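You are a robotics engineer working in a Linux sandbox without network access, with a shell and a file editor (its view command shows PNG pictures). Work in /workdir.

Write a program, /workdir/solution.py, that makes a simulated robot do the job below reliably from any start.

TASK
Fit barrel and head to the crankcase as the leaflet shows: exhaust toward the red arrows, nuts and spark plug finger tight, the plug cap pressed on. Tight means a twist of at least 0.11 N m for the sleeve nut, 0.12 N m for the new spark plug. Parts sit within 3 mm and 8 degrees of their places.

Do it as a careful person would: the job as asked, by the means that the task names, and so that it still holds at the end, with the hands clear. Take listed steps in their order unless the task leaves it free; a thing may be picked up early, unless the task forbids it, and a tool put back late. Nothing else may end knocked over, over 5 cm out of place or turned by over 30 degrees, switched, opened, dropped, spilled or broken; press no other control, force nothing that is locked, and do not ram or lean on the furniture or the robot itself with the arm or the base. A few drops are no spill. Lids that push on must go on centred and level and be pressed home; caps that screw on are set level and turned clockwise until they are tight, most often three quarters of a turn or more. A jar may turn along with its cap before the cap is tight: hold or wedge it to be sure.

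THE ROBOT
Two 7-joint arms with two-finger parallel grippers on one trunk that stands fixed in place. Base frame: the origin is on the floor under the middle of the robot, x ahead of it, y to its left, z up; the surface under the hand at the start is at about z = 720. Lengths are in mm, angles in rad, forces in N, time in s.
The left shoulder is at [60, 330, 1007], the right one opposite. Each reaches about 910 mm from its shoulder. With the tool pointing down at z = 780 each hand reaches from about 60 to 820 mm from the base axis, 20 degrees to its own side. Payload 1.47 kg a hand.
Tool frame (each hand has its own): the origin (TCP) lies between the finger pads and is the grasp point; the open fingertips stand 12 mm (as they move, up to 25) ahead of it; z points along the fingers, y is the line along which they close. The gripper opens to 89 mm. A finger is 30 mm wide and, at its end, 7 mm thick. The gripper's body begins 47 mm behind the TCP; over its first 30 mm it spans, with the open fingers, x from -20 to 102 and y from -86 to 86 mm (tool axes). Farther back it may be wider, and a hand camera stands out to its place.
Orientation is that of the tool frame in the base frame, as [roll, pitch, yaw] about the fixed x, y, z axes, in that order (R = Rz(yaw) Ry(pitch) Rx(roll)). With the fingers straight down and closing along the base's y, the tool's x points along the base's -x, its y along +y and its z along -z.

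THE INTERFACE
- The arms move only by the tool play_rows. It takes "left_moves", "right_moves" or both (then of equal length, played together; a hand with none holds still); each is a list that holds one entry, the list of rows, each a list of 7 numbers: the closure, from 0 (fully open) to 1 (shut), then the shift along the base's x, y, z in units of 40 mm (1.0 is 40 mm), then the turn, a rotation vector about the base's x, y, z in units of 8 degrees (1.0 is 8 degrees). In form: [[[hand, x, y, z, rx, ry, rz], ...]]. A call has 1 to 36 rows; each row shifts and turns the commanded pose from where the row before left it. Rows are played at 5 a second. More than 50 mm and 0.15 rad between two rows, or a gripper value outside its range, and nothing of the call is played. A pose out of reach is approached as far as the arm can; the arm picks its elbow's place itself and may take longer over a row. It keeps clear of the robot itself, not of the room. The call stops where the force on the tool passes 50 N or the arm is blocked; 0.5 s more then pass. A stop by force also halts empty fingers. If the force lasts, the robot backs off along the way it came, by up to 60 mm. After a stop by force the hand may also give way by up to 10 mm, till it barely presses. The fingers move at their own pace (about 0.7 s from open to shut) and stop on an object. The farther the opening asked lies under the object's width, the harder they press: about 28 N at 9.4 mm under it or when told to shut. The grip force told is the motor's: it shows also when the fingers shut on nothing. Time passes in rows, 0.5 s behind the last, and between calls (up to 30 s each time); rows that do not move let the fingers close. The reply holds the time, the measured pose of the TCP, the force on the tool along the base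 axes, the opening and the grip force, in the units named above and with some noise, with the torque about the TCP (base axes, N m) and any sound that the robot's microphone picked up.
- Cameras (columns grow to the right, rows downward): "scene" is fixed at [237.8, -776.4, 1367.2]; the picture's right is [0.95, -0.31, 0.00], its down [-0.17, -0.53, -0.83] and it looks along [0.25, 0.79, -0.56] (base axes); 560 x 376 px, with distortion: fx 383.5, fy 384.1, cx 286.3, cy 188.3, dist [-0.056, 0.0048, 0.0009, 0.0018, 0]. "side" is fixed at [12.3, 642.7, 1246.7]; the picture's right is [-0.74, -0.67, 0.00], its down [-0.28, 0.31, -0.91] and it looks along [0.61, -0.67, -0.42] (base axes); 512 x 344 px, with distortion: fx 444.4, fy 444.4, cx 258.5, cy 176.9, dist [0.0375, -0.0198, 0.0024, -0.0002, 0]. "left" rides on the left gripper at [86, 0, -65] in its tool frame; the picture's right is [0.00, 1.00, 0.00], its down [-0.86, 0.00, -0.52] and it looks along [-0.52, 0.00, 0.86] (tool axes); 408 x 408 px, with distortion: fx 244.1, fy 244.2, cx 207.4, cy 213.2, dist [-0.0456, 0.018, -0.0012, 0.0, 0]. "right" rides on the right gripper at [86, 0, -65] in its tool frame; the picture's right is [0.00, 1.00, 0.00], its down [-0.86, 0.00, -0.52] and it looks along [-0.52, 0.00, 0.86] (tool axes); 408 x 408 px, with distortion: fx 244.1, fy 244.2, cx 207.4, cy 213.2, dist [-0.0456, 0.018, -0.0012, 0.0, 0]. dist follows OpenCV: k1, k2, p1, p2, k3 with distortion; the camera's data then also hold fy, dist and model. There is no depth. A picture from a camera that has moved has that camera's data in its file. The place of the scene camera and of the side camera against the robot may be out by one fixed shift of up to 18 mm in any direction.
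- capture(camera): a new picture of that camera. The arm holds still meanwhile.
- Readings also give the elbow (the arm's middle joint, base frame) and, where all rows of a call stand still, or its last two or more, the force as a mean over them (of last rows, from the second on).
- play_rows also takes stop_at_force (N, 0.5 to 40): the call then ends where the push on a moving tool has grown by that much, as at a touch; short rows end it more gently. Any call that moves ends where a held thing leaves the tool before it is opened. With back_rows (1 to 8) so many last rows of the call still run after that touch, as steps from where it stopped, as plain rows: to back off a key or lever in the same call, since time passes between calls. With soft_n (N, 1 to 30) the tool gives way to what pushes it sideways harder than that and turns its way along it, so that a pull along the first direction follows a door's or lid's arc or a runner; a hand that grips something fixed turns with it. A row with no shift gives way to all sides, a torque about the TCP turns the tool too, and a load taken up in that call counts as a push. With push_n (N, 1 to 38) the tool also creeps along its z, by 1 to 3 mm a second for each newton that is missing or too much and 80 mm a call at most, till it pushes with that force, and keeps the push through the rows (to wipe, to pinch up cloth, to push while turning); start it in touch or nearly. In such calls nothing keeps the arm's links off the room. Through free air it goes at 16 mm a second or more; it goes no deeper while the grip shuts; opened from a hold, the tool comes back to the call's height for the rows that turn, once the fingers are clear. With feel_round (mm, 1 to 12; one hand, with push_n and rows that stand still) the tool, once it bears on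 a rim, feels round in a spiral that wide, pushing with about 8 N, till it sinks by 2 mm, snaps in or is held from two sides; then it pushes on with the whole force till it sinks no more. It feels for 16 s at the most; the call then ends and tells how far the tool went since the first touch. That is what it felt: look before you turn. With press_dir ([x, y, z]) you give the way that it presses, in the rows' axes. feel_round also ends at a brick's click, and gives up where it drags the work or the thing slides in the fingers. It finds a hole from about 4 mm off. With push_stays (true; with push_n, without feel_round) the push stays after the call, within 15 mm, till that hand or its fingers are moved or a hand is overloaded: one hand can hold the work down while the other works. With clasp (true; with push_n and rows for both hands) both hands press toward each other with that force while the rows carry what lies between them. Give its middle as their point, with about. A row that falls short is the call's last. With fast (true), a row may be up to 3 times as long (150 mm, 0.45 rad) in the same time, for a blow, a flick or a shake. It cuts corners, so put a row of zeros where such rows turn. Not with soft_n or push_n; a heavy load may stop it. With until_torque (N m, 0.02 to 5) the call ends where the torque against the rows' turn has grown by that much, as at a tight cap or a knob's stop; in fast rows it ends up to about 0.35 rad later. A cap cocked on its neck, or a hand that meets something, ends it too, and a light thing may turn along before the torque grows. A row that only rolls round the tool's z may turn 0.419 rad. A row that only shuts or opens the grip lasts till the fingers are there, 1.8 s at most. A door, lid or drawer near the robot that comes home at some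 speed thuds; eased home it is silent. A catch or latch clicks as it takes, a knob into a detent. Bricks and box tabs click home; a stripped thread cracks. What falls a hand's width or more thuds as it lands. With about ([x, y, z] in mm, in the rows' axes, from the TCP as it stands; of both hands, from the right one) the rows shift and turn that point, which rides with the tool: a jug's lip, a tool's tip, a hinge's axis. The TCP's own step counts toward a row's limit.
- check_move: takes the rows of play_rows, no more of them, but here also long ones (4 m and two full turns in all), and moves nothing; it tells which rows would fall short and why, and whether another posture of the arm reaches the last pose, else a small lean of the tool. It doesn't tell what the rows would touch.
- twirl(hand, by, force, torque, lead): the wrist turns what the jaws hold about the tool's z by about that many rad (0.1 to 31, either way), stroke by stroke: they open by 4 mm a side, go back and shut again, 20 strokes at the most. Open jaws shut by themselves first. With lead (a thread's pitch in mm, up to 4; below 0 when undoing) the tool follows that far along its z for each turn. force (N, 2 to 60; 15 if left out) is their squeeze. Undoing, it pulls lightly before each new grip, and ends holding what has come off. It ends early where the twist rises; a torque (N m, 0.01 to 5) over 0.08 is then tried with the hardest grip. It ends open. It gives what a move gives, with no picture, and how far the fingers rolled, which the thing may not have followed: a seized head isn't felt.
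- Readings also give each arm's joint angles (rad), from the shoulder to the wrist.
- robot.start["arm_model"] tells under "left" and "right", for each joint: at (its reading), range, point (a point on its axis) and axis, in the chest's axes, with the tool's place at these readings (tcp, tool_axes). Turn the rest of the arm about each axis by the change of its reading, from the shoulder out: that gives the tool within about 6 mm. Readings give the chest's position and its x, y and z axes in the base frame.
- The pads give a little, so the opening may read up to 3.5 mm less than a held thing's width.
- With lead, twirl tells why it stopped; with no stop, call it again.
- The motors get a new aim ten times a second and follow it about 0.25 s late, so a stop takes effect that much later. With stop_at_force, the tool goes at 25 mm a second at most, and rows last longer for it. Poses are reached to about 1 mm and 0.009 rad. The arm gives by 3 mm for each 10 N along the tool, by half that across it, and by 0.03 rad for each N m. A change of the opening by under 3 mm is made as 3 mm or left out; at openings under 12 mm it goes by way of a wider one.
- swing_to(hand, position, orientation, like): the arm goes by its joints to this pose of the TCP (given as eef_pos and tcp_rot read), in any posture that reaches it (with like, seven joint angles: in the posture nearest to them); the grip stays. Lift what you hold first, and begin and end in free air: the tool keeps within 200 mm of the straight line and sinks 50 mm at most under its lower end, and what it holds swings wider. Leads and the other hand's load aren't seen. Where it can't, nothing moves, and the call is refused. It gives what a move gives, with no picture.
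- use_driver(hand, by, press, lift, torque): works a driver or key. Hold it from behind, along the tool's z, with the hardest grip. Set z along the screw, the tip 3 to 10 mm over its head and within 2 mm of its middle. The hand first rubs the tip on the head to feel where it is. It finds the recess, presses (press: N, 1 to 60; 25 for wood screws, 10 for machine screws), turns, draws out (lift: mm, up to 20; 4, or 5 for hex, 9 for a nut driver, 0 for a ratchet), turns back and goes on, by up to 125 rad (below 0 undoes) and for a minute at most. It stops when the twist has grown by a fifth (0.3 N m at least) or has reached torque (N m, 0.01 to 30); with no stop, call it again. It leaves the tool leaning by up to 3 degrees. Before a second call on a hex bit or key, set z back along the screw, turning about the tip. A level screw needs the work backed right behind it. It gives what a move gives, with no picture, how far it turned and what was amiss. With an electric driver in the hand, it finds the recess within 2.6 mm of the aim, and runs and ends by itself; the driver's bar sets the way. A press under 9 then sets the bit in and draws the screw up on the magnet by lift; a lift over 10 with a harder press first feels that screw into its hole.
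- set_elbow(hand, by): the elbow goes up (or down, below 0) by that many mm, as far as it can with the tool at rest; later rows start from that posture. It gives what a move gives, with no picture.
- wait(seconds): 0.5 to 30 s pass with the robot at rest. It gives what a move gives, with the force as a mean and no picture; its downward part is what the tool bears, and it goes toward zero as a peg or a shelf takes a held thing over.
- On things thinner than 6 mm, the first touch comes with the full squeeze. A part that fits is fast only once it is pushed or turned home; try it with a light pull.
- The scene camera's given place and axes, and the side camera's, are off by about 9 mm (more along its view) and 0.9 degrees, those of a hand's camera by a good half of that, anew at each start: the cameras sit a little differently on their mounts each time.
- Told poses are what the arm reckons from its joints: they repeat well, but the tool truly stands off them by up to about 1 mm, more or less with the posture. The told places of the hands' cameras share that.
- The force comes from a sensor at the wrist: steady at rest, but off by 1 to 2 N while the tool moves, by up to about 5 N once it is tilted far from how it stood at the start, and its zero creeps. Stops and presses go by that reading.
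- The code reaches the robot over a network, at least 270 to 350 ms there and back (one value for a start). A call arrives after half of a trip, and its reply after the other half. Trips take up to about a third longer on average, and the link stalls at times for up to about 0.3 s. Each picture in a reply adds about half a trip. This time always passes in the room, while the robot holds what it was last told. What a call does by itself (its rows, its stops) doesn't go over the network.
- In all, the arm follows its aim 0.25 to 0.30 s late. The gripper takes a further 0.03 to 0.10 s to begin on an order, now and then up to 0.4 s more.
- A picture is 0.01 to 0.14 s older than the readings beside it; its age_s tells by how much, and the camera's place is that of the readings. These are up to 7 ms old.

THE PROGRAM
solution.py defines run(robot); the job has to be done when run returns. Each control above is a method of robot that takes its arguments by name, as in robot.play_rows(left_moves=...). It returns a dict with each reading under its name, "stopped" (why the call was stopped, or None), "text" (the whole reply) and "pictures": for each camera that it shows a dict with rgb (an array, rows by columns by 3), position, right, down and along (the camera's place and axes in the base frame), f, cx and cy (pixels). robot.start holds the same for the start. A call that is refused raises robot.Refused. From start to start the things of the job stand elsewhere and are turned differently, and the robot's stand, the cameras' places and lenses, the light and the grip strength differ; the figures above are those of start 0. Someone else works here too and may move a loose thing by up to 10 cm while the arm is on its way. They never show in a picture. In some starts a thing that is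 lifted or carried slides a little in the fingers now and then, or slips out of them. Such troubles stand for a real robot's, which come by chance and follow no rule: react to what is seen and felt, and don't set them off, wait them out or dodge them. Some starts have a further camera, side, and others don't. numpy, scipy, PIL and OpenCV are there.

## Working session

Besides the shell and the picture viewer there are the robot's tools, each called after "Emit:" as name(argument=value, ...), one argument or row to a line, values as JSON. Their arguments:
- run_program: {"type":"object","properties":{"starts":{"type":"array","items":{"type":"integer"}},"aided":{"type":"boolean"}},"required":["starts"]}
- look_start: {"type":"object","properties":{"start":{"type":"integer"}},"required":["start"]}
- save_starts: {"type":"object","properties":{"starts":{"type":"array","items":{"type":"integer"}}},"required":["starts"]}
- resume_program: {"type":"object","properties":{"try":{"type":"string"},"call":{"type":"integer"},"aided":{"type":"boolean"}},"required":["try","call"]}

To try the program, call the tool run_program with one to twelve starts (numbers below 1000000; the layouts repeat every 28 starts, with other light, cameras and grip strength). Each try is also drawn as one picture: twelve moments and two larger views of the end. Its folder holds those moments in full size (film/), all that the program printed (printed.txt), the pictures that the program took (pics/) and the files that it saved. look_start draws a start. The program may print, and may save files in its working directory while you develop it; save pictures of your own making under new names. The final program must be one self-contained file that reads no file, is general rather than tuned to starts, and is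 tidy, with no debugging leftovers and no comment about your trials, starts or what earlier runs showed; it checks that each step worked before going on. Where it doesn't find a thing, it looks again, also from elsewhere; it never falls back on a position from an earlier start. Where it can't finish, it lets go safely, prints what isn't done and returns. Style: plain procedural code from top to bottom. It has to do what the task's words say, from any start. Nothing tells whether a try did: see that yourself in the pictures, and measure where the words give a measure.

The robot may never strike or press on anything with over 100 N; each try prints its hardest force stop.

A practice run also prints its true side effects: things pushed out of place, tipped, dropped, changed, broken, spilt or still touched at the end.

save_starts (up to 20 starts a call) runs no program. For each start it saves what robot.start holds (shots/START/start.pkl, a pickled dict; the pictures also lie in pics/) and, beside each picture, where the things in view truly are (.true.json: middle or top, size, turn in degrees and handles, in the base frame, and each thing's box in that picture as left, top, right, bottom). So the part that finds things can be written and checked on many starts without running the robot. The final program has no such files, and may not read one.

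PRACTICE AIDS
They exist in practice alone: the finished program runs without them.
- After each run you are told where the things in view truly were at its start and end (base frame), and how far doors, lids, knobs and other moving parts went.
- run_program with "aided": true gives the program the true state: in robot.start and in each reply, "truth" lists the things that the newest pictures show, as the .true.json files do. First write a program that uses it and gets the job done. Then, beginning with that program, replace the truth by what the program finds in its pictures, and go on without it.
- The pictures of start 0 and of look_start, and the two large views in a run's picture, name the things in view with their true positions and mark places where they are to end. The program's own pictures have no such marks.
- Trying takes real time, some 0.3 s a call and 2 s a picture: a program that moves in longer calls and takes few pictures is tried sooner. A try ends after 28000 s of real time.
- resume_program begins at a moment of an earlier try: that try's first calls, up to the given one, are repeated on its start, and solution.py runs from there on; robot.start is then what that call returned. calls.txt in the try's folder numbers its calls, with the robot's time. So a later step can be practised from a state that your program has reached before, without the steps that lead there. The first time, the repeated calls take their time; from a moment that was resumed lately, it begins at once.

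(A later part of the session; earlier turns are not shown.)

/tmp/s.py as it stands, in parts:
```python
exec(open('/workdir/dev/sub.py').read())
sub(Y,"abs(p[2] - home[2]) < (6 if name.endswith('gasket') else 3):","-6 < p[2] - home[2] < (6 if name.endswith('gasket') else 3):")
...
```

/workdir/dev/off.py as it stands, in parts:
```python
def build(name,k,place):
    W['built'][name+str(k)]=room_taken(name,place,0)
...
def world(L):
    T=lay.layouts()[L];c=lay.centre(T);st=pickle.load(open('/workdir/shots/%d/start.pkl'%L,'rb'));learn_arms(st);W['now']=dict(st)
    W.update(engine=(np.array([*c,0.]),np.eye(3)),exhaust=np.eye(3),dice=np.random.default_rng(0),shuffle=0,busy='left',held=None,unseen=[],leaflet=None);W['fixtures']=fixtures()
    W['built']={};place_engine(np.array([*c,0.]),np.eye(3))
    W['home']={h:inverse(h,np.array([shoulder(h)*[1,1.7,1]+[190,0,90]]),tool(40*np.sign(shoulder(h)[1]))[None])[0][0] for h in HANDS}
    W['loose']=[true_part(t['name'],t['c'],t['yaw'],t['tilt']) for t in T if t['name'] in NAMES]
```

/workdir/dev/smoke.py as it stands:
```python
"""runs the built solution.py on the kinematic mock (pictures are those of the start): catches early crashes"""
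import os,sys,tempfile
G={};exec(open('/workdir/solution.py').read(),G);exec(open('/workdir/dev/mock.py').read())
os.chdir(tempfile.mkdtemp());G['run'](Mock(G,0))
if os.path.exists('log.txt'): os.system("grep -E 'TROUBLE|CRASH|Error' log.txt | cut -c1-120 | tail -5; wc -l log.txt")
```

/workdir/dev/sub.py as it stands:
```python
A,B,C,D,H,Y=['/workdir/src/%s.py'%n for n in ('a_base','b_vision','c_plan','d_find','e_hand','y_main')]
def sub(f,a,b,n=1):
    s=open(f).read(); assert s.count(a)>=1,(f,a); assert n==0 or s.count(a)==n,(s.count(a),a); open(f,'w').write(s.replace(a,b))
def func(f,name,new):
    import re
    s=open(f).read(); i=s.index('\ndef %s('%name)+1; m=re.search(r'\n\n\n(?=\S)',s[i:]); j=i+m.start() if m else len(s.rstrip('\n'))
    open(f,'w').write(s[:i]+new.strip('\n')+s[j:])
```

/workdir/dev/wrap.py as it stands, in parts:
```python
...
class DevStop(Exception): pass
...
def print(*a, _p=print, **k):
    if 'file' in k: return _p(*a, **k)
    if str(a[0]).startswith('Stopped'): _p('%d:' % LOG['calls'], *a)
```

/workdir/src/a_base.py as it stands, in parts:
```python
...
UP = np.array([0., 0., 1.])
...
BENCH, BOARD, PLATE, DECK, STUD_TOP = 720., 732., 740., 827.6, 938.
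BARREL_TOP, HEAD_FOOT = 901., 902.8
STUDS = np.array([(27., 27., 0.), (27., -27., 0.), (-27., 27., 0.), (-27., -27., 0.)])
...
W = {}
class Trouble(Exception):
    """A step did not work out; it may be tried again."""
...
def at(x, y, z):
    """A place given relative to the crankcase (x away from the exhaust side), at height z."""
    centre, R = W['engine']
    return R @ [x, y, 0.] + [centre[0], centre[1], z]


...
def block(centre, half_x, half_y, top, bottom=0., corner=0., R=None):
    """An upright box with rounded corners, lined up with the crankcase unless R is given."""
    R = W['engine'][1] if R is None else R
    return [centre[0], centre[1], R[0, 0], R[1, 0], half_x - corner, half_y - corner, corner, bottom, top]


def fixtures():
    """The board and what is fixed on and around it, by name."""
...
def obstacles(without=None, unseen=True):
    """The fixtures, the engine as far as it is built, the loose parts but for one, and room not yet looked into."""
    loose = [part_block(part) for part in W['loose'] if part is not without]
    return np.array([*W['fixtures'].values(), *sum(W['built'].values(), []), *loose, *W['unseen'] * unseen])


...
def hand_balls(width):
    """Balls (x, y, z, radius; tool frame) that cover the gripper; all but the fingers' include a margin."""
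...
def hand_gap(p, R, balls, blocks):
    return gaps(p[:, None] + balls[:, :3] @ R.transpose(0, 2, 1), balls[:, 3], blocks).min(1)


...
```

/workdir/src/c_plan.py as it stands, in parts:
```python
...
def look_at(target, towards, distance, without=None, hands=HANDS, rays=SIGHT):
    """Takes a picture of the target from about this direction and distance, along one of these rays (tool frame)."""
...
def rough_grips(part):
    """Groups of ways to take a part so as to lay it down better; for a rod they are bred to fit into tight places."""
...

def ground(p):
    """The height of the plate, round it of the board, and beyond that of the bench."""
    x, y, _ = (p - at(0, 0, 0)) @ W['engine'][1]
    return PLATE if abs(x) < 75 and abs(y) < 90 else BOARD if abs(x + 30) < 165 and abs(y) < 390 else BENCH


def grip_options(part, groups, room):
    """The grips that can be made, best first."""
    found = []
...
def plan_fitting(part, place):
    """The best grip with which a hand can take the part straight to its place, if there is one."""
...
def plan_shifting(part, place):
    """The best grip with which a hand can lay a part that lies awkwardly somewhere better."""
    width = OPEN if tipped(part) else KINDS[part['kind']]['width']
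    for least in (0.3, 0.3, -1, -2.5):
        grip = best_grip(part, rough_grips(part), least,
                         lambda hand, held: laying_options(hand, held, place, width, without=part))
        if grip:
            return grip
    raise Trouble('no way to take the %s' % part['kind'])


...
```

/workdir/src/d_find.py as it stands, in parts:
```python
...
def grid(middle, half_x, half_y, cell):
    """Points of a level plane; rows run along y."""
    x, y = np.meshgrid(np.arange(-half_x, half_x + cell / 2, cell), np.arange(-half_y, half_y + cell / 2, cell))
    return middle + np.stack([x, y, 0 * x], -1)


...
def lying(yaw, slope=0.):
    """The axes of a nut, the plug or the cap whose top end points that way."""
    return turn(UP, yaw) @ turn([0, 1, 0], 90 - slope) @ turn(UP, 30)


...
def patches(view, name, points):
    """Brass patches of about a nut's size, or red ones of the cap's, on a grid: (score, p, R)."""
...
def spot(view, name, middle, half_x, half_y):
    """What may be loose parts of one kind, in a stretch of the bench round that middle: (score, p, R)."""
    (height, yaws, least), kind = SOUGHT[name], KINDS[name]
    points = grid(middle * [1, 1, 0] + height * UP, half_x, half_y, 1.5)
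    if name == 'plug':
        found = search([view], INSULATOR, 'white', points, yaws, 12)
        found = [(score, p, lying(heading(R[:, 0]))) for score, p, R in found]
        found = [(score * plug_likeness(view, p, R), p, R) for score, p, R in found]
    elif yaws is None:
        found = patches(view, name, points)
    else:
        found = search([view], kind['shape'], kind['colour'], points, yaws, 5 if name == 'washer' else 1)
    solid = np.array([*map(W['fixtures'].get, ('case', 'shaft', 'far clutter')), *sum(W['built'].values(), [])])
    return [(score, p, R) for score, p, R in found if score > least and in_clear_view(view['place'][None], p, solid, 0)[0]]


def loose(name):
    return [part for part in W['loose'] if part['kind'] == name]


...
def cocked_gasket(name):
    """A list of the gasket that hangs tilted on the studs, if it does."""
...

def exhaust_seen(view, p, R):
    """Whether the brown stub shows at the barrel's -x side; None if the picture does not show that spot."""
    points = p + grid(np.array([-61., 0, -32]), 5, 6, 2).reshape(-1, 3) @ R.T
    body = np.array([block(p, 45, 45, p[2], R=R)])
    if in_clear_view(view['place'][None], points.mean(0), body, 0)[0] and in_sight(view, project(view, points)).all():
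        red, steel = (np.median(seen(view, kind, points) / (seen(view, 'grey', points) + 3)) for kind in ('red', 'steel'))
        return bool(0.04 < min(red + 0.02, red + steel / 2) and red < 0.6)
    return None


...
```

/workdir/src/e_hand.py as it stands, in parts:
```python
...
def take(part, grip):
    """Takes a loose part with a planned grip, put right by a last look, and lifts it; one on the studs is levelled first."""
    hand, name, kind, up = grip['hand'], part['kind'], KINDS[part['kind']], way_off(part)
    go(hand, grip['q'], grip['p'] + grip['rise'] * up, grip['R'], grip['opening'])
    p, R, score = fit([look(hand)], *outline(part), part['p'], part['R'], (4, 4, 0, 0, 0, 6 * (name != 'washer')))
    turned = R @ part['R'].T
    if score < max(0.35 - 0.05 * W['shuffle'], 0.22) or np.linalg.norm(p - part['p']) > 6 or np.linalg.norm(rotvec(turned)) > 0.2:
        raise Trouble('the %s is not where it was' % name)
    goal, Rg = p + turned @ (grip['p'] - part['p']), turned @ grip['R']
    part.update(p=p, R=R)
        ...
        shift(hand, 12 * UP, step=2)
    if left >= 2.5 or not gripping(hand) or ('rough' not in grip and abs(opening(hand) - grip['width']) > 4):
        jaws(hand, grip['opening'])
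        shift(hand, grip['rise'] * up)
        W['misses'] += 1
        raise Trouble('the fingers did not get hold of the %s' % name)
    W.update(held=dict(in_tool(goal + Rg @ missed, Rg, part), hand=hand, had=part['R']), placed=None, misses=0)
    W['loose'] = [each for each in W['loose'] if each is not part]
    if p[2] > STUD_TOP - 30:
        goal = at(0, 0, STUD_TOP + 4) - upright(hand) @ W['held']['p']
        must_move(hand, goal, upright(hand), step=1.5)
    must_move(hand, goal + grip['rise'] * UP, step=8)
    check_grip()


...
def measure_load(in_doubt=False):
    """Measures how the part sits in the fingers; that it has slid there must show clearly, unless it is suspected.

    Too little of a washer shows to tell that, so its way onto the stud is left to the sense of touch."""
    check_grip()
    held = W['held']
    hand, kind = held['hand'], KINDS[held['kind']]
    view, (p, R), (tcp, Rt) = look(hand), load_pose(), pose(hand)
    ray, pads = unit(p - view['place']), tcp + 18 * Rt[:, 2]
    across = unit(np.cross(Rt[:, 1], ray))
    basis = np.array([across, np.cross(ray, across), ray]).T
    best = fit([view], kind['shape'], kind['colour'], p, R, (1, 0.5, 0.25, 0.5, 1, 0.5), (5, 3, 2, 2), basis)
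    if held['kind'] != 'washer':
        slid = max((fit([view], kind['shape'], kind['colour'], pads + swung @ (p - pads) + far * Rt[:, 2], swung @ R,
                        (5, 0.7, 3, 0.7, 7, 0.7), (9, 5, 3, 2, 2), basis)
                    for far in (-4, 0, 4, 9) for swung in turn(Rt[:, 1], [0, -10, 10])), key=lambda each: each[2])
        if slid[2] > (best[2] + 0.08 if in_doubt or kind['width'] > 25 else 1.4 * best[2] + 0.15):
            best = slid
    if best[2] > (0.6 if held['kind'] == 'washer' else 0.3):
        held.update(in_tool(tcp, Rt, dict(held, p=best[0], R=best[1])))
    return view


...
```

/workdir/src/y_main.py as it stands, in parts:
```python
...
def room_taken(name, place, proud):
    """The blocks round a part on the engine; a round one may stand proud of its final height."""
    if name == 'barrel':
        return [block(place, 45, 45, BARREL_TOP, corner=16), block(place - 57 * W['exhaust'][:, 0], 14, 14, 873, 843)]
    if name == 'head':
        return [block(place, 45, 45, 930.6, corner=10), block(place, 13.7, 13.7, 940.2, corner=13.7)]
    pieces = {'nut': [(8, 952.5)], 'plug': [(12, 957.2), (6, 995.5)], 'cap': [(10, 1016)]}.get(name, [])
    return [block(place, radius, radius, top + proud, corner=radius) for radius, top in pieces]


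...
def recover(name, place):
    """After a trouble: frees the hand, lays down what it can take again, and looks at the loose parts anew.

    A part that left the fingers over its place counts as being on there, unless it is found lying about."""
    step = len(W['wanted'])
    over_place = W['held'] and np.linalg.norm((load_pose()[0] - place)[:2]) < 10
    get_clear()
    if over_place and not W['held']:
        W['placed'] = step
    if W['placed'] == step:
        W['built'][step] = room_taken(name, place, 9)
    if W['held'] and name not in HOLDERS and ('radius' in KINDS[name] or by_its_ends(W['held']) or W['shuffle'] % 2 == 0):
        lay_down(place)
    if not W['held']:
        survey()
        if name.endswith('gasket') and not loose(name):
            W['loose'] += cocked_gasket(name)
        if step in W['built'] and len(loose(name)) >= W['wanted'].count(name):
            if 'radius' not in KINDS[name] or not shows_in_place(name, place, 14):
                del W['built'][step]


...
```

View /tmp/a.png

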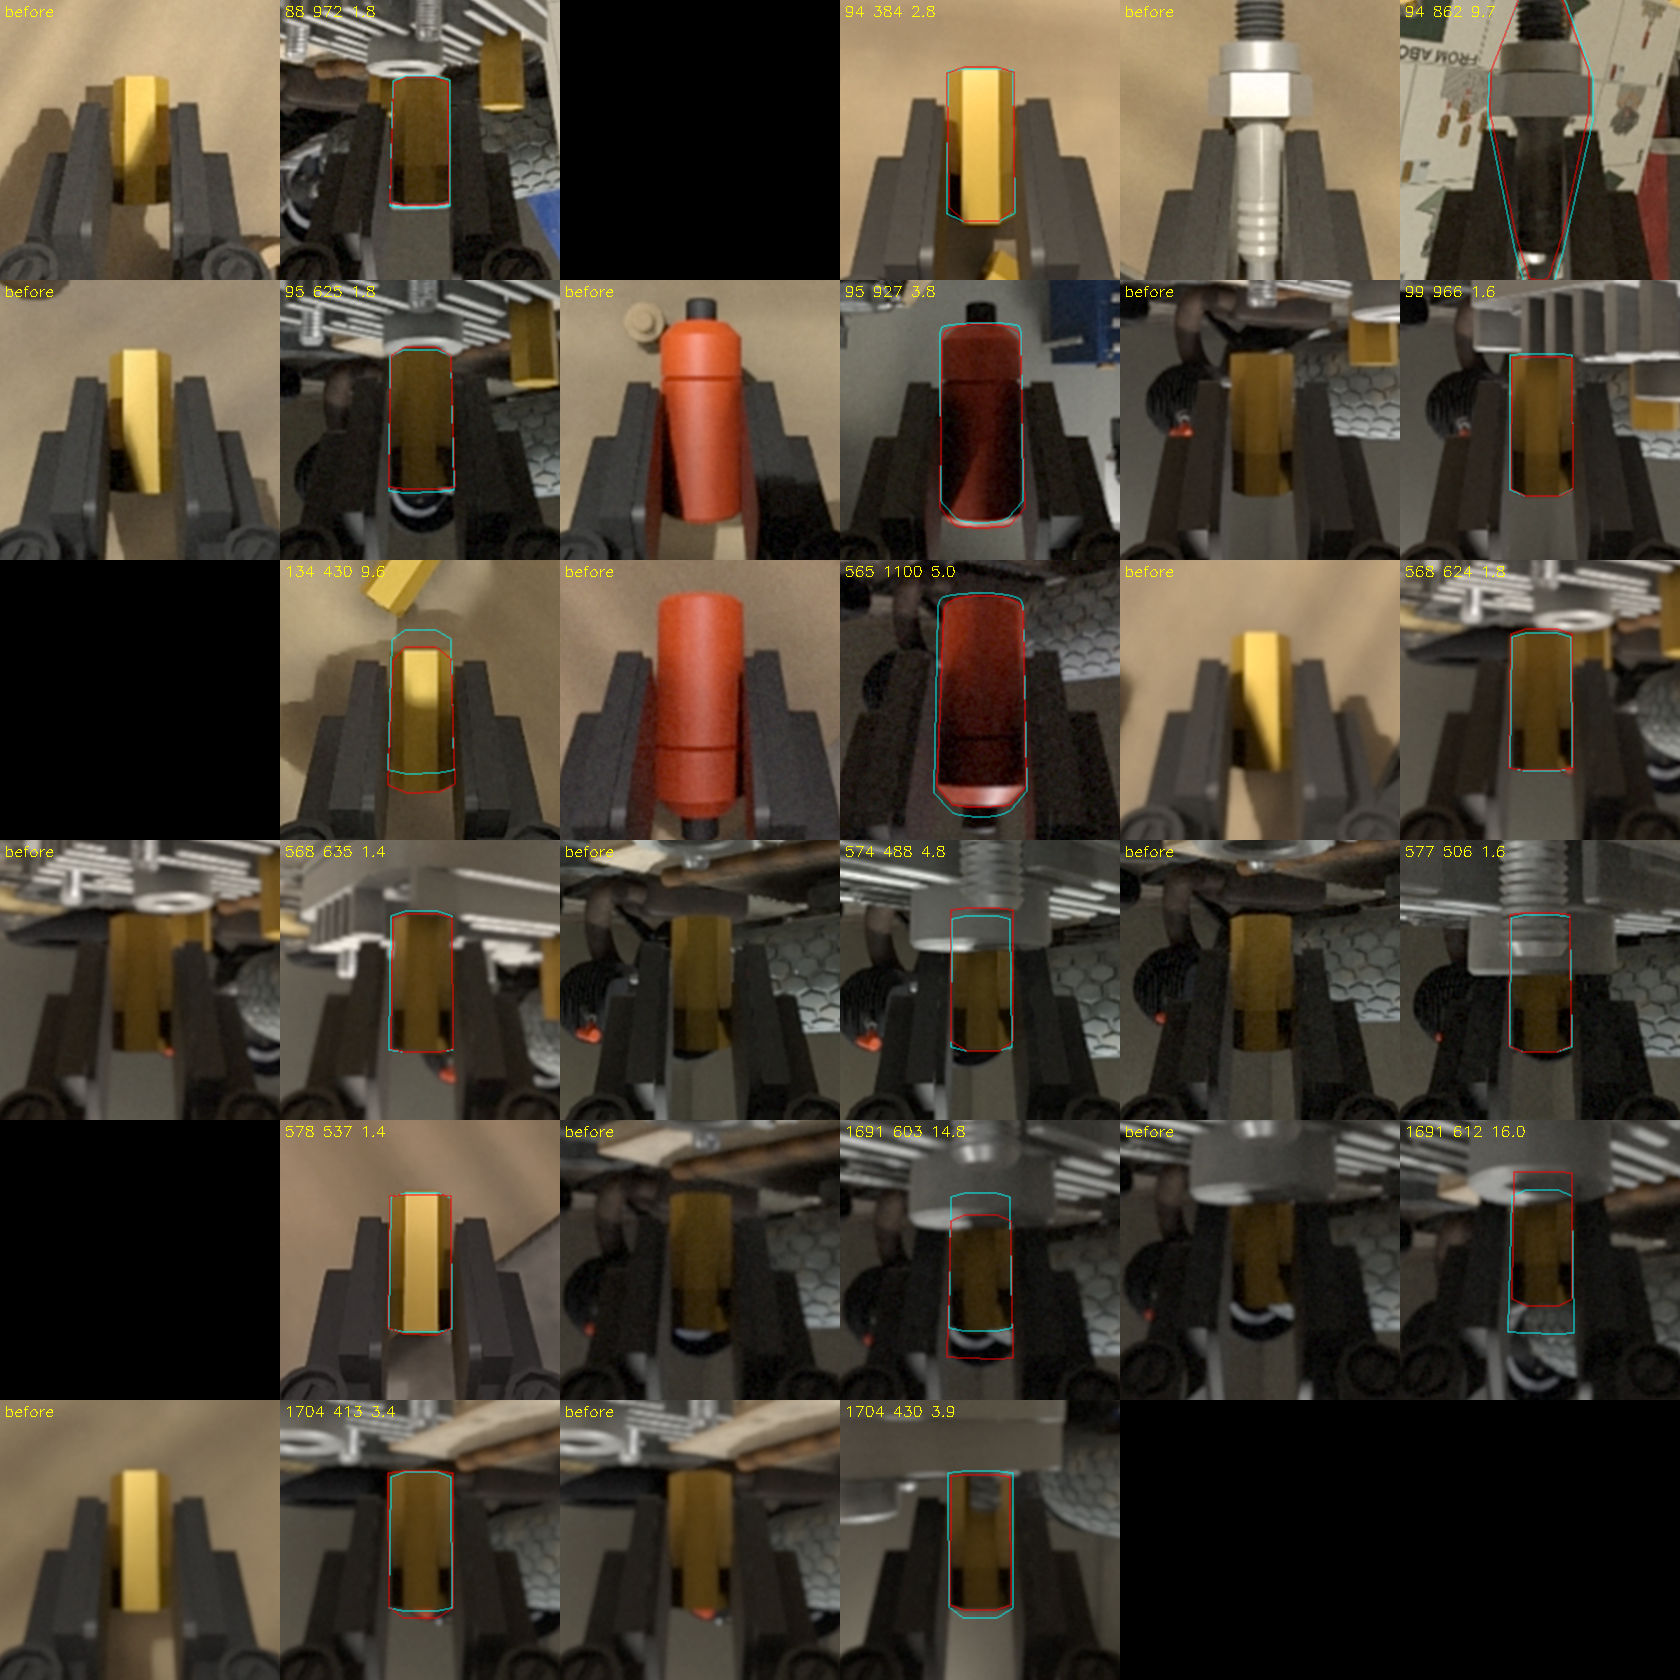

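```bash
cd /workdir; python - <<'E'
exec(open('dev/sub.py').read())
sub(H,'''    """Measures how the part sits in the fingers; that it has slid there must show clearly, unless it is suspected.
''','''    """Measures how the part sits in the fingers; unless suspected, a small one's slide must show clearly and be outward.
''')
sub(H,"""        if slid[2] > (best[2] + 0.08 if in_doubt or kind['width'] > 25 else 1.4 * best[2] + 0.15):
            best = slid
""","""        clearly = slid[2] > 1.4 * best[2] + 0.15 and (slid[0] - p) @ ray > -1.5
        if clearly or slid[2] > best[2] + 0.08 and (in_doubt or kind['width'] > 25):
            best = slid
""")
sub(H,"    if p[2] > STUD_TOP - 30:\n        goal = at(0, 0, STUD_TOP + 4)","    if name.endswith('gasket') and p[2] > STUD_TOP - 30:\n        goal = at(0, 0, STUD_TOP + 4)")
sub(H,"and lifts it; one on the studs is levelled first.","and lifts it; a gasket on the studs is levelled first.")
func(C,'ground','''
def ground(p):
    """The height of the top under a place: the fitted head's fins, the plate, the board or the bench."""
    x, y, z = (p - at(0, 0, 0)) @ W['engine'][1]
    if z > HEAD_FOOT and max(abs(x), abs(y)) < 50 and 'head' not in W['wanted']:
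        return FINS
    return PLATE if abs(x) < 75 and abs(y) < 90 else BOARD if abs(x + 30) < 165 and abs(y) < 390 else BENCH
''')
sub(A,"BARREL_TOP, HEAD_FOOT = 901., 902.8","BARREL_TOP, HEAD_FOOT, FINS = 901., 902.8, 930.6")
sub(Y,"block(place, 45, 45, 930.6, corner=10)","block(place, 45, 45, FINS, corner=10)")
sub(D,"""    points = grid(middle * [1, 1, 0] + height * UP, half_x, half_y, 1.5)
    if name == 'plug':""","""    points = grid(middle * [1, 1, 0] + (height + (FINS - BOARD) * (ground(middle) == FINS)) * UP, half_x, half_y, 1.5)
    if name == 'plug':""")
sub(D,'''def exhaust_seen(''','''def nut_on_fins():
    """A list of the nut that has fallen on the head and lies there, if one has."""
    view, studs = look_at(at(0, 0, STUD_TOP + 30), UP, 190), np.array([at(x, y, STUD_TOP) for x, y, _ in STUDS])
    return [dict(kind='nut', p=p, R=R) for score, p, R in patches(view, 'nut', grid(at(0, 0, STUD_TOP), 60, 60, 1.5))
            if score > 0.5 and np.linalg.norm(studs - p, axis=1).min() > 8][:1]


def exhaust_seen(''')
sub(Y,"""            W['loose'] += cocked_gasket(name)
""","""            W['loose'] += cocked_gasket(name)
        if name == 'nut' and len(loose(name)) < W['wanted'].count(name):
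            W['loose'][:0] = nut_on_fins()
""")
E
cat dev/build.py; cat dev/stop_w.py; ls runs/048_start1704/cp; grep -n "ground(" src/*.py | cut -c1-150
```

```text
import sys,glob,base64,zlib
s=''.join(open(f).read() for f in sorted(glob.glob('/workdir/src/[a-z]_*.py')))
for f in sys.argv[1:]:
    if ':' in f:
        r,n=f.split(':');d=open('/workdir/runs/%s/cp/%03d.pkl'%(r,int(n)),'rb').read();s+='\nRESUME=%r\n'%base64.b64encode(zlib.compress(d)).decode()
    else: s+='\n'+open('/workdir/dev/%s.py'%f).read()
compile(s,'solution.py','exec');open('/workdir/solution.py','w').write(s);print(len(s.split('\n')),'lines')
STOP = 'washer'
039.pkl
077.pkl
1031.pkl
1116.pkl
1224.pkl
128.pkl
166.pkl
203.pkl
237.pkl
277.pkl
313.pkl
347.pkl
444.pkl
484.pkl
526.pkl
564.pkl
603.pkl
643.pkl
756.pkl
905.pkl
src/c_plan.py:112:    return part['kind'] in HOLDERS and part['p'][2] < ground(part['p']) + 4
src/c_plan.py:192:def ground(p):
src/d_find.py:120:    return np.array([p[0], p[1], heights[0] if heights else ground(p) + KINDS[name]['rest']])
src/d_find.py:159:    points = grid(middle * [1, 1, 0] + (height + (FINS - BOARD) * (ground(middle) == FINS)) * UP, half_x, half_y, 1.5)
src/d_find.py:299:    flat = ground(part['p']) + kind['rest']
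src/d_find.py:301:                                 (ground(part['p']) + kind['box'][1][2], 90, 0)):
```

```bash
cd /workdir; cat dev/tw_rec.py; cat > dev/stop_n.py <<'E'
_install2 = install
def install(name, place):
    if W['wanted'].count('nut') < 4: raise DevStop()
    if not W['shuffle']: raise Trouble('test: straight to the recovery')
    _install2(name, place)
E
python dev/build.py wrap; python dev/smoke.py | tail -1; python dev/m_late.py | tail -2; python dev/build.py wrap stop_n 048_start1704:444
```

```text
STOP='head'
_dj=do_job
def do_job():
    W['shuffle']=1.;recover(W['wanted'][0],at(0,0,0));install(W['wanted'][0],at(0,0,0));print('Stopped ok')
2107 lines
130: Stopped: the work was not found. Not done: base gasket, barrel, head gasket, head, washer, washer, washer, washer, nut, nut, nut, nut, plug, cap.
ok
ok2
2115 lines
```

Emit:
resume_program(
  try="048_start1704",
  call=444,
)

```text
start 1704: the program ran to its end; ended at 1166 s after 230 calls; force stops 0; side effects: none; picture: runs/049_start1704/film.png
truly, at the start (base frame, mm): base gasket middle [613.0, 160.0, 745.0], turned -90.0 degrees; cylinder barrel middle [424.0, 155.0, 773.0], turned -90.0 degrees; head gasket middle [613.0, 275.0, 745.0], turned -90.0 degrees; finned head middle [434.0, 320.0, 751.0], turned 177.0 degrees; washer middle [613.0, -185.0, 743.0], turned -90.0 degrees; washer middle [613.0, -235.0, 743.0], turned -90.0 degrees; washer middle [613.0, -285.0, 743.0], turned -90.0 degrees; washer middle [613.0, -335.0, 743.0], turned -90.0 degrees; sleeve nut middle [483.0, -179.0, 739.0], turned 30.0 degrees; sleeve nut middle [439.0, -130.0, 739.0], turned -145.0 degrees; sleeve nut middle [672.0, -22.0, 739.0], turned 20.0 degrees; sleeve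 nut middle [460.0, -388.0, 739.0], turned 20.0 degrees; new spark plug middle [510.0, -307.0, 742.0], turned -128.0 degrees; plug cap middle [384.0, -94.0, 742.0], turned -47.0 degrees; crankcase middle [543.0, -25.0, 835.0], turned -90.0 degrees
truly, at the end (base frame, mm): cylinder barrel middle [530.0, -25.0, 860.0], turned -90.0 degrees; head gasket middle [542.0, -24.0, 902.0], turned -90.0 degrees; finned head middle [542.0, -25.0, 922.0], turned 90.0 degrees; washer middle [569.0, 2.0, 918.0], turned -79.0 degrees; washer middle [516.0, 2.0, 918.0], turned -36.0 degrees; washer middle [569.0, -52.0, 918.0], turned -19.0 degrees; washer middle [515.0, -52.0, 918.0], turned -25.0 degrees; sleeve nut middle [483.0, -179.0, 739.0], turned 20.0 degrees; sleeve nut middle [570.0, 2.0, 936.0], turned 142.0 degrees; sleeve nut middle [569.0, 37.0, 749.0], turned 54.0 degrees; sleeve nut middle [460.0, -388.0, 739.0], turned 12.0 degrees; new spark plug middle [510.0, -307.0, 742.0], turned -127.0 degrees; plug cap middle [386.0, -92.0, 742.0], turned 41.0 degrees
671: Stopped
```

```bash
cd /workdir; grep -a "TROUBLE\|CRASH\|fit \|load\|HEARD\|DONE\|nut_on\|take\|lay_down" runs/049_start1704/log.txt | cut -c1-170 | head -90
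```

```text
444 710 TROUBLE test: straight to the recovery run<<module><_run_code<_run_module_as_main
478 769 look r look_at<nut_on_fins<recover 
484 782 fit brass 1 [569.2 2 940.2] by [0 0 4.8] [0 0 8.9] 0.09 shows_in_place
484 782 fit brass 1 [569.2 2.1 939.2] by [0 0.1 3.8] [0 0 6.2] 0.19 shows_in_place
484 782 fit brass 1 [569.2 2 939.1] by [0 0.1 3.7] [0 0 -5.5] 0.15 shows_in_place
484 782 fit brass 1 [569.2 2 940.4] by [0 0 -2] [0 0 5.6] 0.11 shows_in_place
484 782 fit brass 1 [569.2 2 939.6] by [0 0 -2.8] [0 0 2.4] 0.12 shows_in_place
484 782 fit brass 1 [569.1 2 939.2] by [0 0 -3.2] [0 0 -3.1] 0.15 shows_in_place
488 786 fit brass 1 [569.2 2 938.6] by [0 0 3.2] [0 0 -2.3] 0.21 shows_in_place
488 786 fit brass 1 [569.1 2 939.5] by [0 0.1 4.1] [0 0 28.5] 0.24 shows_in_place
488 786 fit brass 1 [569.2 2 939.6] by [0 0 4.2] [0 0 9.6] 0.24 shows_in_place
488 786 fit brass 1 [569.1 2 939.5] by [0 0 -2.9] [0 0 -6.7] 0.24 shows_in_place
488 786 fit brass 1 [569.1 2 939.7] by [0 0 -2.7] [0 0 27.4] 0.22 shows_in_place
488 786 fit brass 1 [569.2 2 939.7] by [0 0 -2.7] [0 0 9.4] 0.24 shows_in_place
494 801 fit brass 1 [569.2 2 934.5] by [0 0 -0.9] [0 0 8.4] 0.18 shows_in_place
494 801 fit brass 1 [569.1 2 934.1] by [0 0 -1.3] [0 0 -1.3] 0.15 shows_in_place
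494 801 fit brass 1 [569.2 2 934.9] by [0 0 -0.5] [0 0 20.5] 0.15 shows_in_place
494 801 fit brass 1 [569.2 2 945.4] by [0 0 3] [0 0 1.9] 0.19 shows_in_place
494 801 fit brass 1 [569.2 2 945.6] by [0 0 3.2] [0 0 -14.3] 0.18 shows_in_place
494 801 fit brass 1 [569.2 2 945.4] by [0 0 3] [0 0 18.4] 0.20 shows_in_place
499 809 fit brass 2 [572.9 15.5 935] by [-0.3 -0.6 -2.6] [-3.6 -4.6 0.1] 0.48 fit_rod
499 809 fit brass 2 [592.6 -5.2 736.3] by [0.3 -4.4 0.3] [4.2 0.4 5.6] 0.15 fit_rod
499 809 fit brass 2 [593.7 -5.9 735.2] by [1.5 -5 -0.8] [-6.6 -6.4 16.3] 0.14 fit_rod
499 809 fit brass 2 [575.5 17.9 944.9] by [3.2 0.9 -2.7] [-5.2 4.9 19.9] 0.32 fit_rod
499 809 fit brass 2 [573 15.7 937.6] by [0.1 0.2 0] [0 0 -1.8] 0.22 fit_rod
500 812 . r [579.7 17 990.1] [0.2 -0.2 -0.2] 0.02 w29.5/0 jaws<take 
501 812 . r [579.2 17.2 998] [0 -0.3 -0.4] 0.01 w29.5/0 travel<take 
502 815 . r [555.4 13.8 1001.8] [0.2 -0.2 0] 0.06 w29.5/0 travel<take 
503 816 . r [556.3 12.9 985.9] [0 -0.5 -0.2] 0.08 w29.5/0 travel<take 
504 816 look r take 
504 816 fit brass 1 [571.8 15 937.6] by [-1.1 -0.7 0] [0 0 3.8] 0.52 take
505 818 . r [555.1 11.9 980.4] [0 -0.2 -0.3] 0.04 w29.5/0 settle<take 
506 819 . r [555.1 11.9 980.2] [0.1 -0.2 -0.2] 0.05 w29.5/0 slide<take 
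507 822 . r [555.2 12.3 962.1] [0.1 -0.4 -0.2] 0.07 w29.5/0 slide<take 
508 824 . r [555.9 13.6 969.4] [-0.2 -0.8 5.8] 0.04 w1.2/0 jaws<take 
509 826 . r [555.7 13.8 969.7] [0 -0.3 0] 0.05 w30.4/0 jaws<take 
509 826 HEARD thud
510 827 . r [554.9 12.1 985.6] [0.1 -0.4 -0.1] 0.07 w30.4/0 take 
510 827 TROUBLE the fingers did not get hold of the nut take
528 861 fit brass 1 [569.1 2 932.5] by [0 0 -2.9] [0 0 17.2] 0.12 shows_in_place
528 861 fit brass 1 [569.1 2 938.8] by [0 0 3.4] [0 0 2.8] 0.11 shows_in_place
528 861 fit brass 1 [569.2 2 932.4] by [0 0 -3] [0 0 -5] 0.19 shows_in_place
528 861 fit brass 1 [569.2 2 945.7] by [0 0 3.3] [0 0 -4.6] 0.10 shows_in_place
528 861 fit brass 1 [569.1 2.1 945.1] by [-0.1 0.1 2.7] [0 0 5.4] 0.21 shows_in_place
528 861 fit brass 1 [569.1 2.1 945] by [-0.1 0.1 2.6] [0 0 -4.9] 0.14 shows_in_place
530 863 fit brass 1 [569.1 2 938.4] by [-0.1 0.1 3] [0 0 -5.1] 0.15 shows_in_place
530 863 fit brass 1 [569.1 2 940] by [0 0.1 4.6] [0 0 -13.6] 0.17 shows_in_place
530 863 fit brass 1 [569.1 2 938.2] by [-0.1 0.1 2.8] [0 0 8.9] 0.12 shows_in_place
530 863 fit brass 1 [569.1 2 940.2] by [0 0 -2.2] [0 0 0.9] 0.16 shows_in_place
530 863 fit brass 1 [569.1 2 940.5] by [0 0 -1.9] [0 0 -11.5] 0.12 shows_in_place
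530 863 fit brass 1 [569.1 2 939.4] by [0 0 -3] [0 0 5] 0.12 shows_in_place
536 877 fit brass 1 [569.1 1.9 930.8] by [0 0 -4.6] [0 0 8.5] 0.14 shows_in_place
536 877 fit brass 1 [569.2 2.1 930.2] by [0 0.1 -5.2] [0 0 9] 0.18 shows_in_place
536 877 fit brass 1 [569.2 2.1 930.5] by [0.1 0.1 -4.9] [0 0 -10.5] 0.17 shows_in_place
536 877 fit brass 1 [569.1 2 943.1] by [0 0 0.7] [0 0 5.6] 0.11 shows_in_place
536 877 fit brass 1 [569.2 2 940.2] by [0 0.1 -2.2] [0 0 15.8] 0.17 shows_in_place
536 877 fit brass 1 [569.1 2 940.5] by [0 0 -1.9] [0 0 -1.2] 0.06 shows_in_place
545 894 fit brass 2 [569.9 37.6 749.6] by [0.8 0 2.6] [1.8 -0.4 0.8] 0.80 fit_rod
545 894 fit brass 2 [569.9 37.6 749.5] by [2 1.8 13.5] [-12.8 -19.6 0.3] 0.78 fit_rod
545 894 fit brass 2 [568.9 38.4 750.4] by [1 2.7 14.4] [9.4 6.9 4.7] 0.62 fit_rod
545 894 fit brass 2 [568.6 40.2 756.4] by [-1.6 1 -0.6] [-4.7 13.6 -12.5] 0.38 fit_rod
545 894 fit brass 2 [570.8 36.4 747] by [0.9 -1.2 0] [0 0 0.2] 0.49 fit_rod
545 894 TROUBLE no way to take the nut plan_shifting
558 921 fit brass 1 [569.2 1.9 943.3] by [0 0 7.9] [0 0 25.8] 0.21 shows_in_place
558 921 fit brass 1 [569.2 2 942.8] by [0 0 7.4] [0 0 17.5] 0.19 shows_in_place
558 921 fit brass 1 [569.2 2 942.8] by [0 0 7.4] [0 0 0.1] 0.16 shows_in_place
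558 921 fit brass 1 [569.2 2 943.3] by [0 0 0.9] [0 0 -13.1] 0.16 shows_in_place
558 921 fit brass 1 [569.2 1.9 943.6] by [0 -0.1 1.2] [0 0 1.3] 0.23 shows_in_place
558 921 fit brass 1 [569.2 1.9 943.3] by [0 -0.1 0.9] [0 0 1.9] 0.17 shows_in_place
563 932 fit brass 1 [569.2 1.9 928.5] by [0 0 -6.9] [0 0 2.1] 0.30 shows_in_place
563 932 fit brass 1 [569.3 2 939.7] by [0.1 0 4.3] [0 0 12] 0.14 shows_in_place
563 932 fit brass 1 [569.2 1.9 928.4] by [0 0 -7] [0 0 19.1] 0.28 shows_in_place
563 932 fit brass 1 [569.1 2 943.6] by [-0.1 0 1.2] [0 0 21.3] 0.22 shows_in_place
563 932 fit brass 1 [569.2 2 944.3] by [0.1 0 1.9] [0 0 5.8] 0.23 shows_in_place
563 932 fit brass 1 [569.2 2 944.2] by [0 0 1.8] [0 0 -10.1] 0.25 shows_in_place
566 936 fit brass 1 [569.2 2.1 932.2] by [0 0.1 -3.2] [0 0 -11.4] 0.16 shows_in_place
566 936 fit brass 1 [569.1 1.9 932.9] by [0 -0.1 -2.5] [0 0 -6.5] 0.10 shows_in_place
566 936 fit brass 1 [569.2 2 932.3] by [0 0.1 -3.1] [0 0 -1.6] 0.13 shows_in_place
566 936 fit brass 1 [569.1 1.8 945.3] by [0 -0.2 2.9] [0 0 7.3] 0.11 shows_in_place
566 936 fit brass 1 [569.1 1.8 944.8] by [0 -0.2 2.4] [0 0 -5.2] 0.07 shows_in_place
566 936 fit brass 1 [569.1 1.7 945.4] by [-0.1 -0.2 3] [0 0 23] 0.11 shows_in_place
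576 955 fit brass 2 [438.7 -129.9 739.4] by [0.6 -0.5 0.4] [-3.2 2.8 -0.2] 0.83 fit_rod
576 955 fit brass 2 [438.7 -129.9 739.4] by [0.9 -0.9 3.4] [-20.5 -14.7 1] 0.83 fit_rod
576 955 fit brass 2 [438.7 -129.9 739.4] by [0.8 -0.9 3.4] [12.9 21.2 -1.3] 0.86 fit_rod
576 955 fit brass 2 [438.9 -129.2 742.9] by [0.1 1.6 -6.1] [4 11.3 -20.1] 0.31 fit_rod
576 955 fit brass 2 [438.8 -130 739] by [0.1 -0.1 0] [0 0 0.1] 0.77 fit_rod
581 965 . r [250.5 -560.5 1096.7] [0.1 -0.2 -0.3] 0.02 w29.5/0 jaws<take 
582 968 . r [452.6 -422.8 948.9] [0.2 0 0.1] 0.02 w29.5/0 travel<take 
583 971 . r [426.6 -119.1 785] [0.2 0 0] 0.04 w29.5/0 travel<take 
584 971 look r take 
```

```bash
cd /workdir; cat dev/slips.py | head -30; python dev/slips.py 2>&1 | tail -50; grep -n "^def hand_balls" -A25 src/a_base.py
```

```text
import sys,glob,re
O=['base gasket', 'barrel', 'head gasket', 'head'] + ['washer'] * 4 + ['nut'] * 4 + ['plug', 'cap','-']
for f in sorted(sum([glob.glob('runs/%s_*/log.txt'%r) for r in sys.argv[1:]],[])):
    n=0;prev=''
    for l in open(f):
        if ' DONE ' in l and 'survey' not in l: n+=1
        if 'TROUBLE' in l and ('left the tool' in l or 'slipped' in l): print(f.split('/')[1][4:],l.split()[0],O[n],l.split()[-1],re.search(r'\[.*?\]',prev)[0] if '[' in prev else '')
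        if ' . ' in l: prev=l
240:def hand_balls(width):
241-    """Balls (x, y, z, radius; tool frame) that cover the gripper; all but the fingers' include a margin."""
242-    half, end, swing = width / 2, tip(width), 0.85 * (1 - width / OPEN)
243-    balls = [(x, half + y, end - z, 0) for x in (-15, -7.5, 0, 7.5, 15)
244-             for y, z in ((0, 0), (7, 0), (7, 7), (12, 14), (12, 24), (12, 36), (0, 12))]
245-    root = np.array([half + 9, end - 46])
246-    bend = [28 + 52 * np.cos(swing) - 23 * np.sin(swing), -92 + 52 * np.sin(swing) + 23 * np.cos(swing)]
247-    balls += [(0, *(root + t * (bend - root)), r) for t, r in ((0, 15), (0.5, 13), (1, 13))]
248-    balls += [(0, 34, -70, 28), (0, 26, -100, 35), (0, 16, -135, 41), (0, 48, -54, 11), (-46, 12, -90, 16),
249-              (-46, 12, -114, 16), (14, 22, -55, 13), (-14, 22, -55, 13)]
250-    balls += [(x, -y, z, r) for x, y, z, r in balls]
251-    balls += [(0, 0, -70, 28), (94, 0, -83, 29), (62, 0, -108, 14), (0, 0, -175, 48), (0, 0, -215, 48),
252-              (0, 0, -255, 50)]
253-    return np.array(balls, float)
254-
255-
256-def load_balls(hand):
257-    """Balls (tool frame) over the faces of what the hand holds."""
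258-    held = W['held']
259-    if not held or held['hand'] != hand:
260-        return np.zeros((0, 4))
261-    grid = np.meshgrid(*[np.linspace(a, b, int((b - a) / 24) + 2) for a, b in zip(*KINDS[held['kind']]['box'])])
262-    points = np.stack(grid, -1).reshape(-1, 3) @ held['R'].T + held['p']
263-    return np.c_[points, np.zeros(len(points))]
264-
265-
```

```bash
cd /workdir; python dev/slips.py 031 035 040 045 048; cat > /tmp/g1.py <<'E'
exec(open('/workdir/dev/dv.py').read())
import sys;sys.path.insert(0,'/workdir/dev');import lay
exec(open('/workdir/dev/off.py').read())
world(24);W["leaflet"]=(at(170,110,0),np.eye(3));W["fixtures"]=fixtures();W['wanted']=['nut']
for n in ('barrel','head'): build(n,0,at(0,0,0))
W['loose']=[]
for x,y,yaw in eval(sys.argv[1]):
    t=time.time();part=dict(kind='nut',p=at(x,y,747),R=lying(yaw));W['loose']=[part]
    G=rough_grips(part);o=grip_options(part,G,0.3)
    best=max((hand_gap(p[None],R[None],np.vstack([hand_balls(wi),hand_balls(w)]),obstacles(part))[0],i) for i,(w,wi,ways) in enumerate(G) for p,R,c in ways[:3])
    try: g=plan_fitting(part,at(27,27,0)) or plan_shifting(part,at(27,27,0));s='ok %s %.0f'%(g['hand'],g['cost'])
    except Trouble: s='FAIL'
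    print(x,y,yaw,len(o),'gap %.1f'%best[0],s,'%.0fs'%(time.time()-t),flush=True)
E
export OMP_NUM_THREADS=1; (python /tmp/g1.py "[(x,y,a) for x,y in ((27,62),(40,-60),(0,80)) for a in (0,45,90,144)]" > /tmp/g1a.txt &); python /tmp/g1.py "[(x,y,a) for x,y in ((64,0),(-64,10),(-60,55)) for a in (0,45,90,144)]"; sleep 20; cat /tmp/g1a.txt
```

```text
start91 876 nut travel<lay_down [610.2 197.3 785.4]
start91 1011 nut travel<put_on [587.8 -293 1040.4]
start95 210 head travel<put_on [616.2 185.1 1066.3]
start98 165 head gasket check_grip<slide<feel_on<put_on [543.7 72.4 955.2]
start121 397 nut travel<put_on [483.8 -410.2 834.2]
start125 89 barrel take [538.7 121.8 853.3]
start125 618 nut take [487.5 -232.4 784.4]
start129 825 nut travel<lay_down [525 -105.2 1054.3]
start132 174 head travel<put_on [572.2 82.6 1042.3]
start133 760 washer settle<feel_on<put_on [468.3 3.8 967]
start566 98 barrel travel<put_on [466.5 192.5 1114.9]
start568 374 nut take [507.8 -258.2 784.4]
start578 505 nut travel<lay_down [713.8 -252.8 794]
start578 651 nut take [447.3 -314.2 784.6]
start581 92 barrel take [437.5 235.9 852.3]
start581 513 nut take [371.6 -290.5 784.3]
start1121 981 cap travel<put_on [331.4 92.5 1106.9]
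start1127 567 nut travel<lay_down [662.8 -116.1 1042.3]
start1127 1021 plug travel<put_on [704.3 -194.2 983.6]
start1127 1214 cap travel<put_on [605.9 -28.2 1070.3]
start1130 381 nut check_grip<slide<lay_down [505.8 185.2 781.4]
start1135 741 nut travel<put_on [701.4 -229.6 1049.9]
start1135 863 nut travel<put_on [537.6 -297.2 925.8]
start1135 1304 plug take [550.1 60.9 781.3]
start1140 712 nut travel<put_on [421.2 -237.7 863.9]
start1681 537 nut travel<put_on [274.7 636.5 795.1]
start1681 568 nut travel<put_on [381.5 565.9 839.2]
start1691 104 barrel travel<put_on [576.1 86 953.3]
64 0 0 0 gap -2.6 FAIL 4s
64 0 45 0 gap -3.2 ok right 17 6s
64 0 90 0 gap -4.1 FAIL 5s
64 0 144 0 gap -3.8 ok left 15 5s
-64 10 0 42 gap 2.6 ok left 7 5s
-64 10 45 16 gap 0.6 ok left 10 4s
-64 10 90 0 gap -4.4 FAIL 4s
-64 10 144 2 gap 0.3 ok right 11 2s
-60 55 0 190 gap 2.4 ok right 7 7s
-60 55 45 106 gap 1.0 ok right 6 5s
-60 55 90 121 gap 1.8 ok left 2 1s
-60 55 144 150 gap 3.1 ok right 2 2s
27 62 0 0 gap -3.7 FAIL 6s
27 62 45 0 gap 0.3 ok left 9 3s
27 62 90 10 gap 0.9 ok left 11 3s
27 62 144 0 gap -3.4 FAIL 6s
40 -60 0 0 gap 0.2 ok right 12 5s
40 -60 45 10 gap 0.9 ok right 12 6s
40 -60 90 30 gap 1.0 ok right 7 6s
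40 -60 144 42 gap 1.3 ok right 9 6s
0 80 0 86 gap 2.1 ok left 5 4s
0 80 45 150 gap 2.0 ok left 7 5s
0 80 90 67 gap 2.9 ok left 2 1s
0 80 144 138 gap 2.9 ok left 7 7s
```

```bash
cd /workdir; python - <<'E'
exec(open('dev/sub.py').read())
sub(C,"for least in (0.3, 0.3, -1, -2.5):","for least in (0.3, 0.3, -1, -2.5, -5):")
E
head -3 runs/049_start1704/calls.txt; tail -2 runs/049_start1704/calls.txt; ls runs/049_start1704/cp; export OMP_NUM_THREADS=1; python /tmp/g1.py "[(27,62,0),(27,62,144),(64,0,0),(64,0,90),(-64,10,90)]"; python dev/build.py wrap stop_n 049_start1704:510
```

```text
1 0.2 s capture
2 0.7 s capture
3 1.1 s capture
673 1163.7 s swing_to
674 1165.8 s swing_to
444.pkl
510.pkl
545.pkl
27 62 0 0 gap -3.7 ok left 14 7s
27 62 144 0 gap -3.8 ok left 20 7s
64 0 0 0 gap -1.5 ok right 15 5s
64 0 90 0 gap -4.3 FAIL 5s
-64 10 90 0 gap -4.6 ok left 12 5s
2115 lines
```

Emit:
resume_program(
  try="049_start1704",
  call=510,
)

```text
start 1704: the program ran to its end; ended at 1343 s after 257 calls; force stops 0; side effects: none; picture: runs/050_start1704/film.png
truly, at the start (base frame, mm): base gasket middle [613.0, 160.0, 745.0], turned -90.0 degrees; cylinder barrel middle [424.0, 155.0, 773.0], turned -90.0 degrees; head gasket middle [613.0, 275.0, 745.0], turned -90.0 degrees; finned head middle [434.0, 320.0, 751.0], turned 177.0 degrees; washer middle [613.0, -185.0, 743.0], turned -90.0 degrees; washer middle [613.0, -235.0, 743.0], turned -90.0 degrees; washer middle [613.0, -285.0, 743.0], turned -90.0 degrees; washer middle [613.0, -335.0, 743.0], turned -90.0 degrees; sleeve nut middle [483.0, -179.0, 739.0], turned 30.0 degrees; sleeve nut middle [439.0, -130.0, 739.0], turned -145.0 degrees; sleeve nut middle [672.0, -22.0, 739.0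], turned 20.0 degrees; sleeve nut middle [460.0, -388.0, 739.0], turned 20.0 degrees; new spark plug middle [510.0, -307.0, 742.0], turned -128.0 degrees; plug cap middle [384.0, -94.0, 742.0], turned -47.0 degrees; crankcase middle [543.0, -25.0, 835.0], turned -90.0 degrees
truly, at the end (base frame, mm): base gasket middle [542.0, -25.0, 829.0], turned -90.0 degrees; cylinder barrel middle [530.0, -25.0, 860.0], turned -90.0 degrees; finned head middle [542.0, -25.0, 922.0], turned 90.0 degrees; washer middle [569.0, 2.0, 918.0], turned -78.0 degrees; washer middle [516.0, 2.0, 918.0], turned -36.0 degrees; washer middle [570.0, -52.0, 918.0], turned -19.0 degrees; washer middle [516.0, -52.0, 918.0], turned -25.0 degrees; sleeve nut middle [483.0, -179.0, 739.0], turned 20.0 degrees; sleeve nut middle [438.0, -127.0, 739.0], turned -3.0 degrees; sleeve nut middle [570.0, 37.0, 749.0], turned 54.0 degrees; sleeve nut middle [570.0, 2.0, 936.0], turned -144.0 degrees; new spark plug middle [510.0, -307.0, 742.0], turned -127.0 degrees; plug cap middle [386.0, -92.0, 742.0], turned 41.0 degrees
764: Stopped
```

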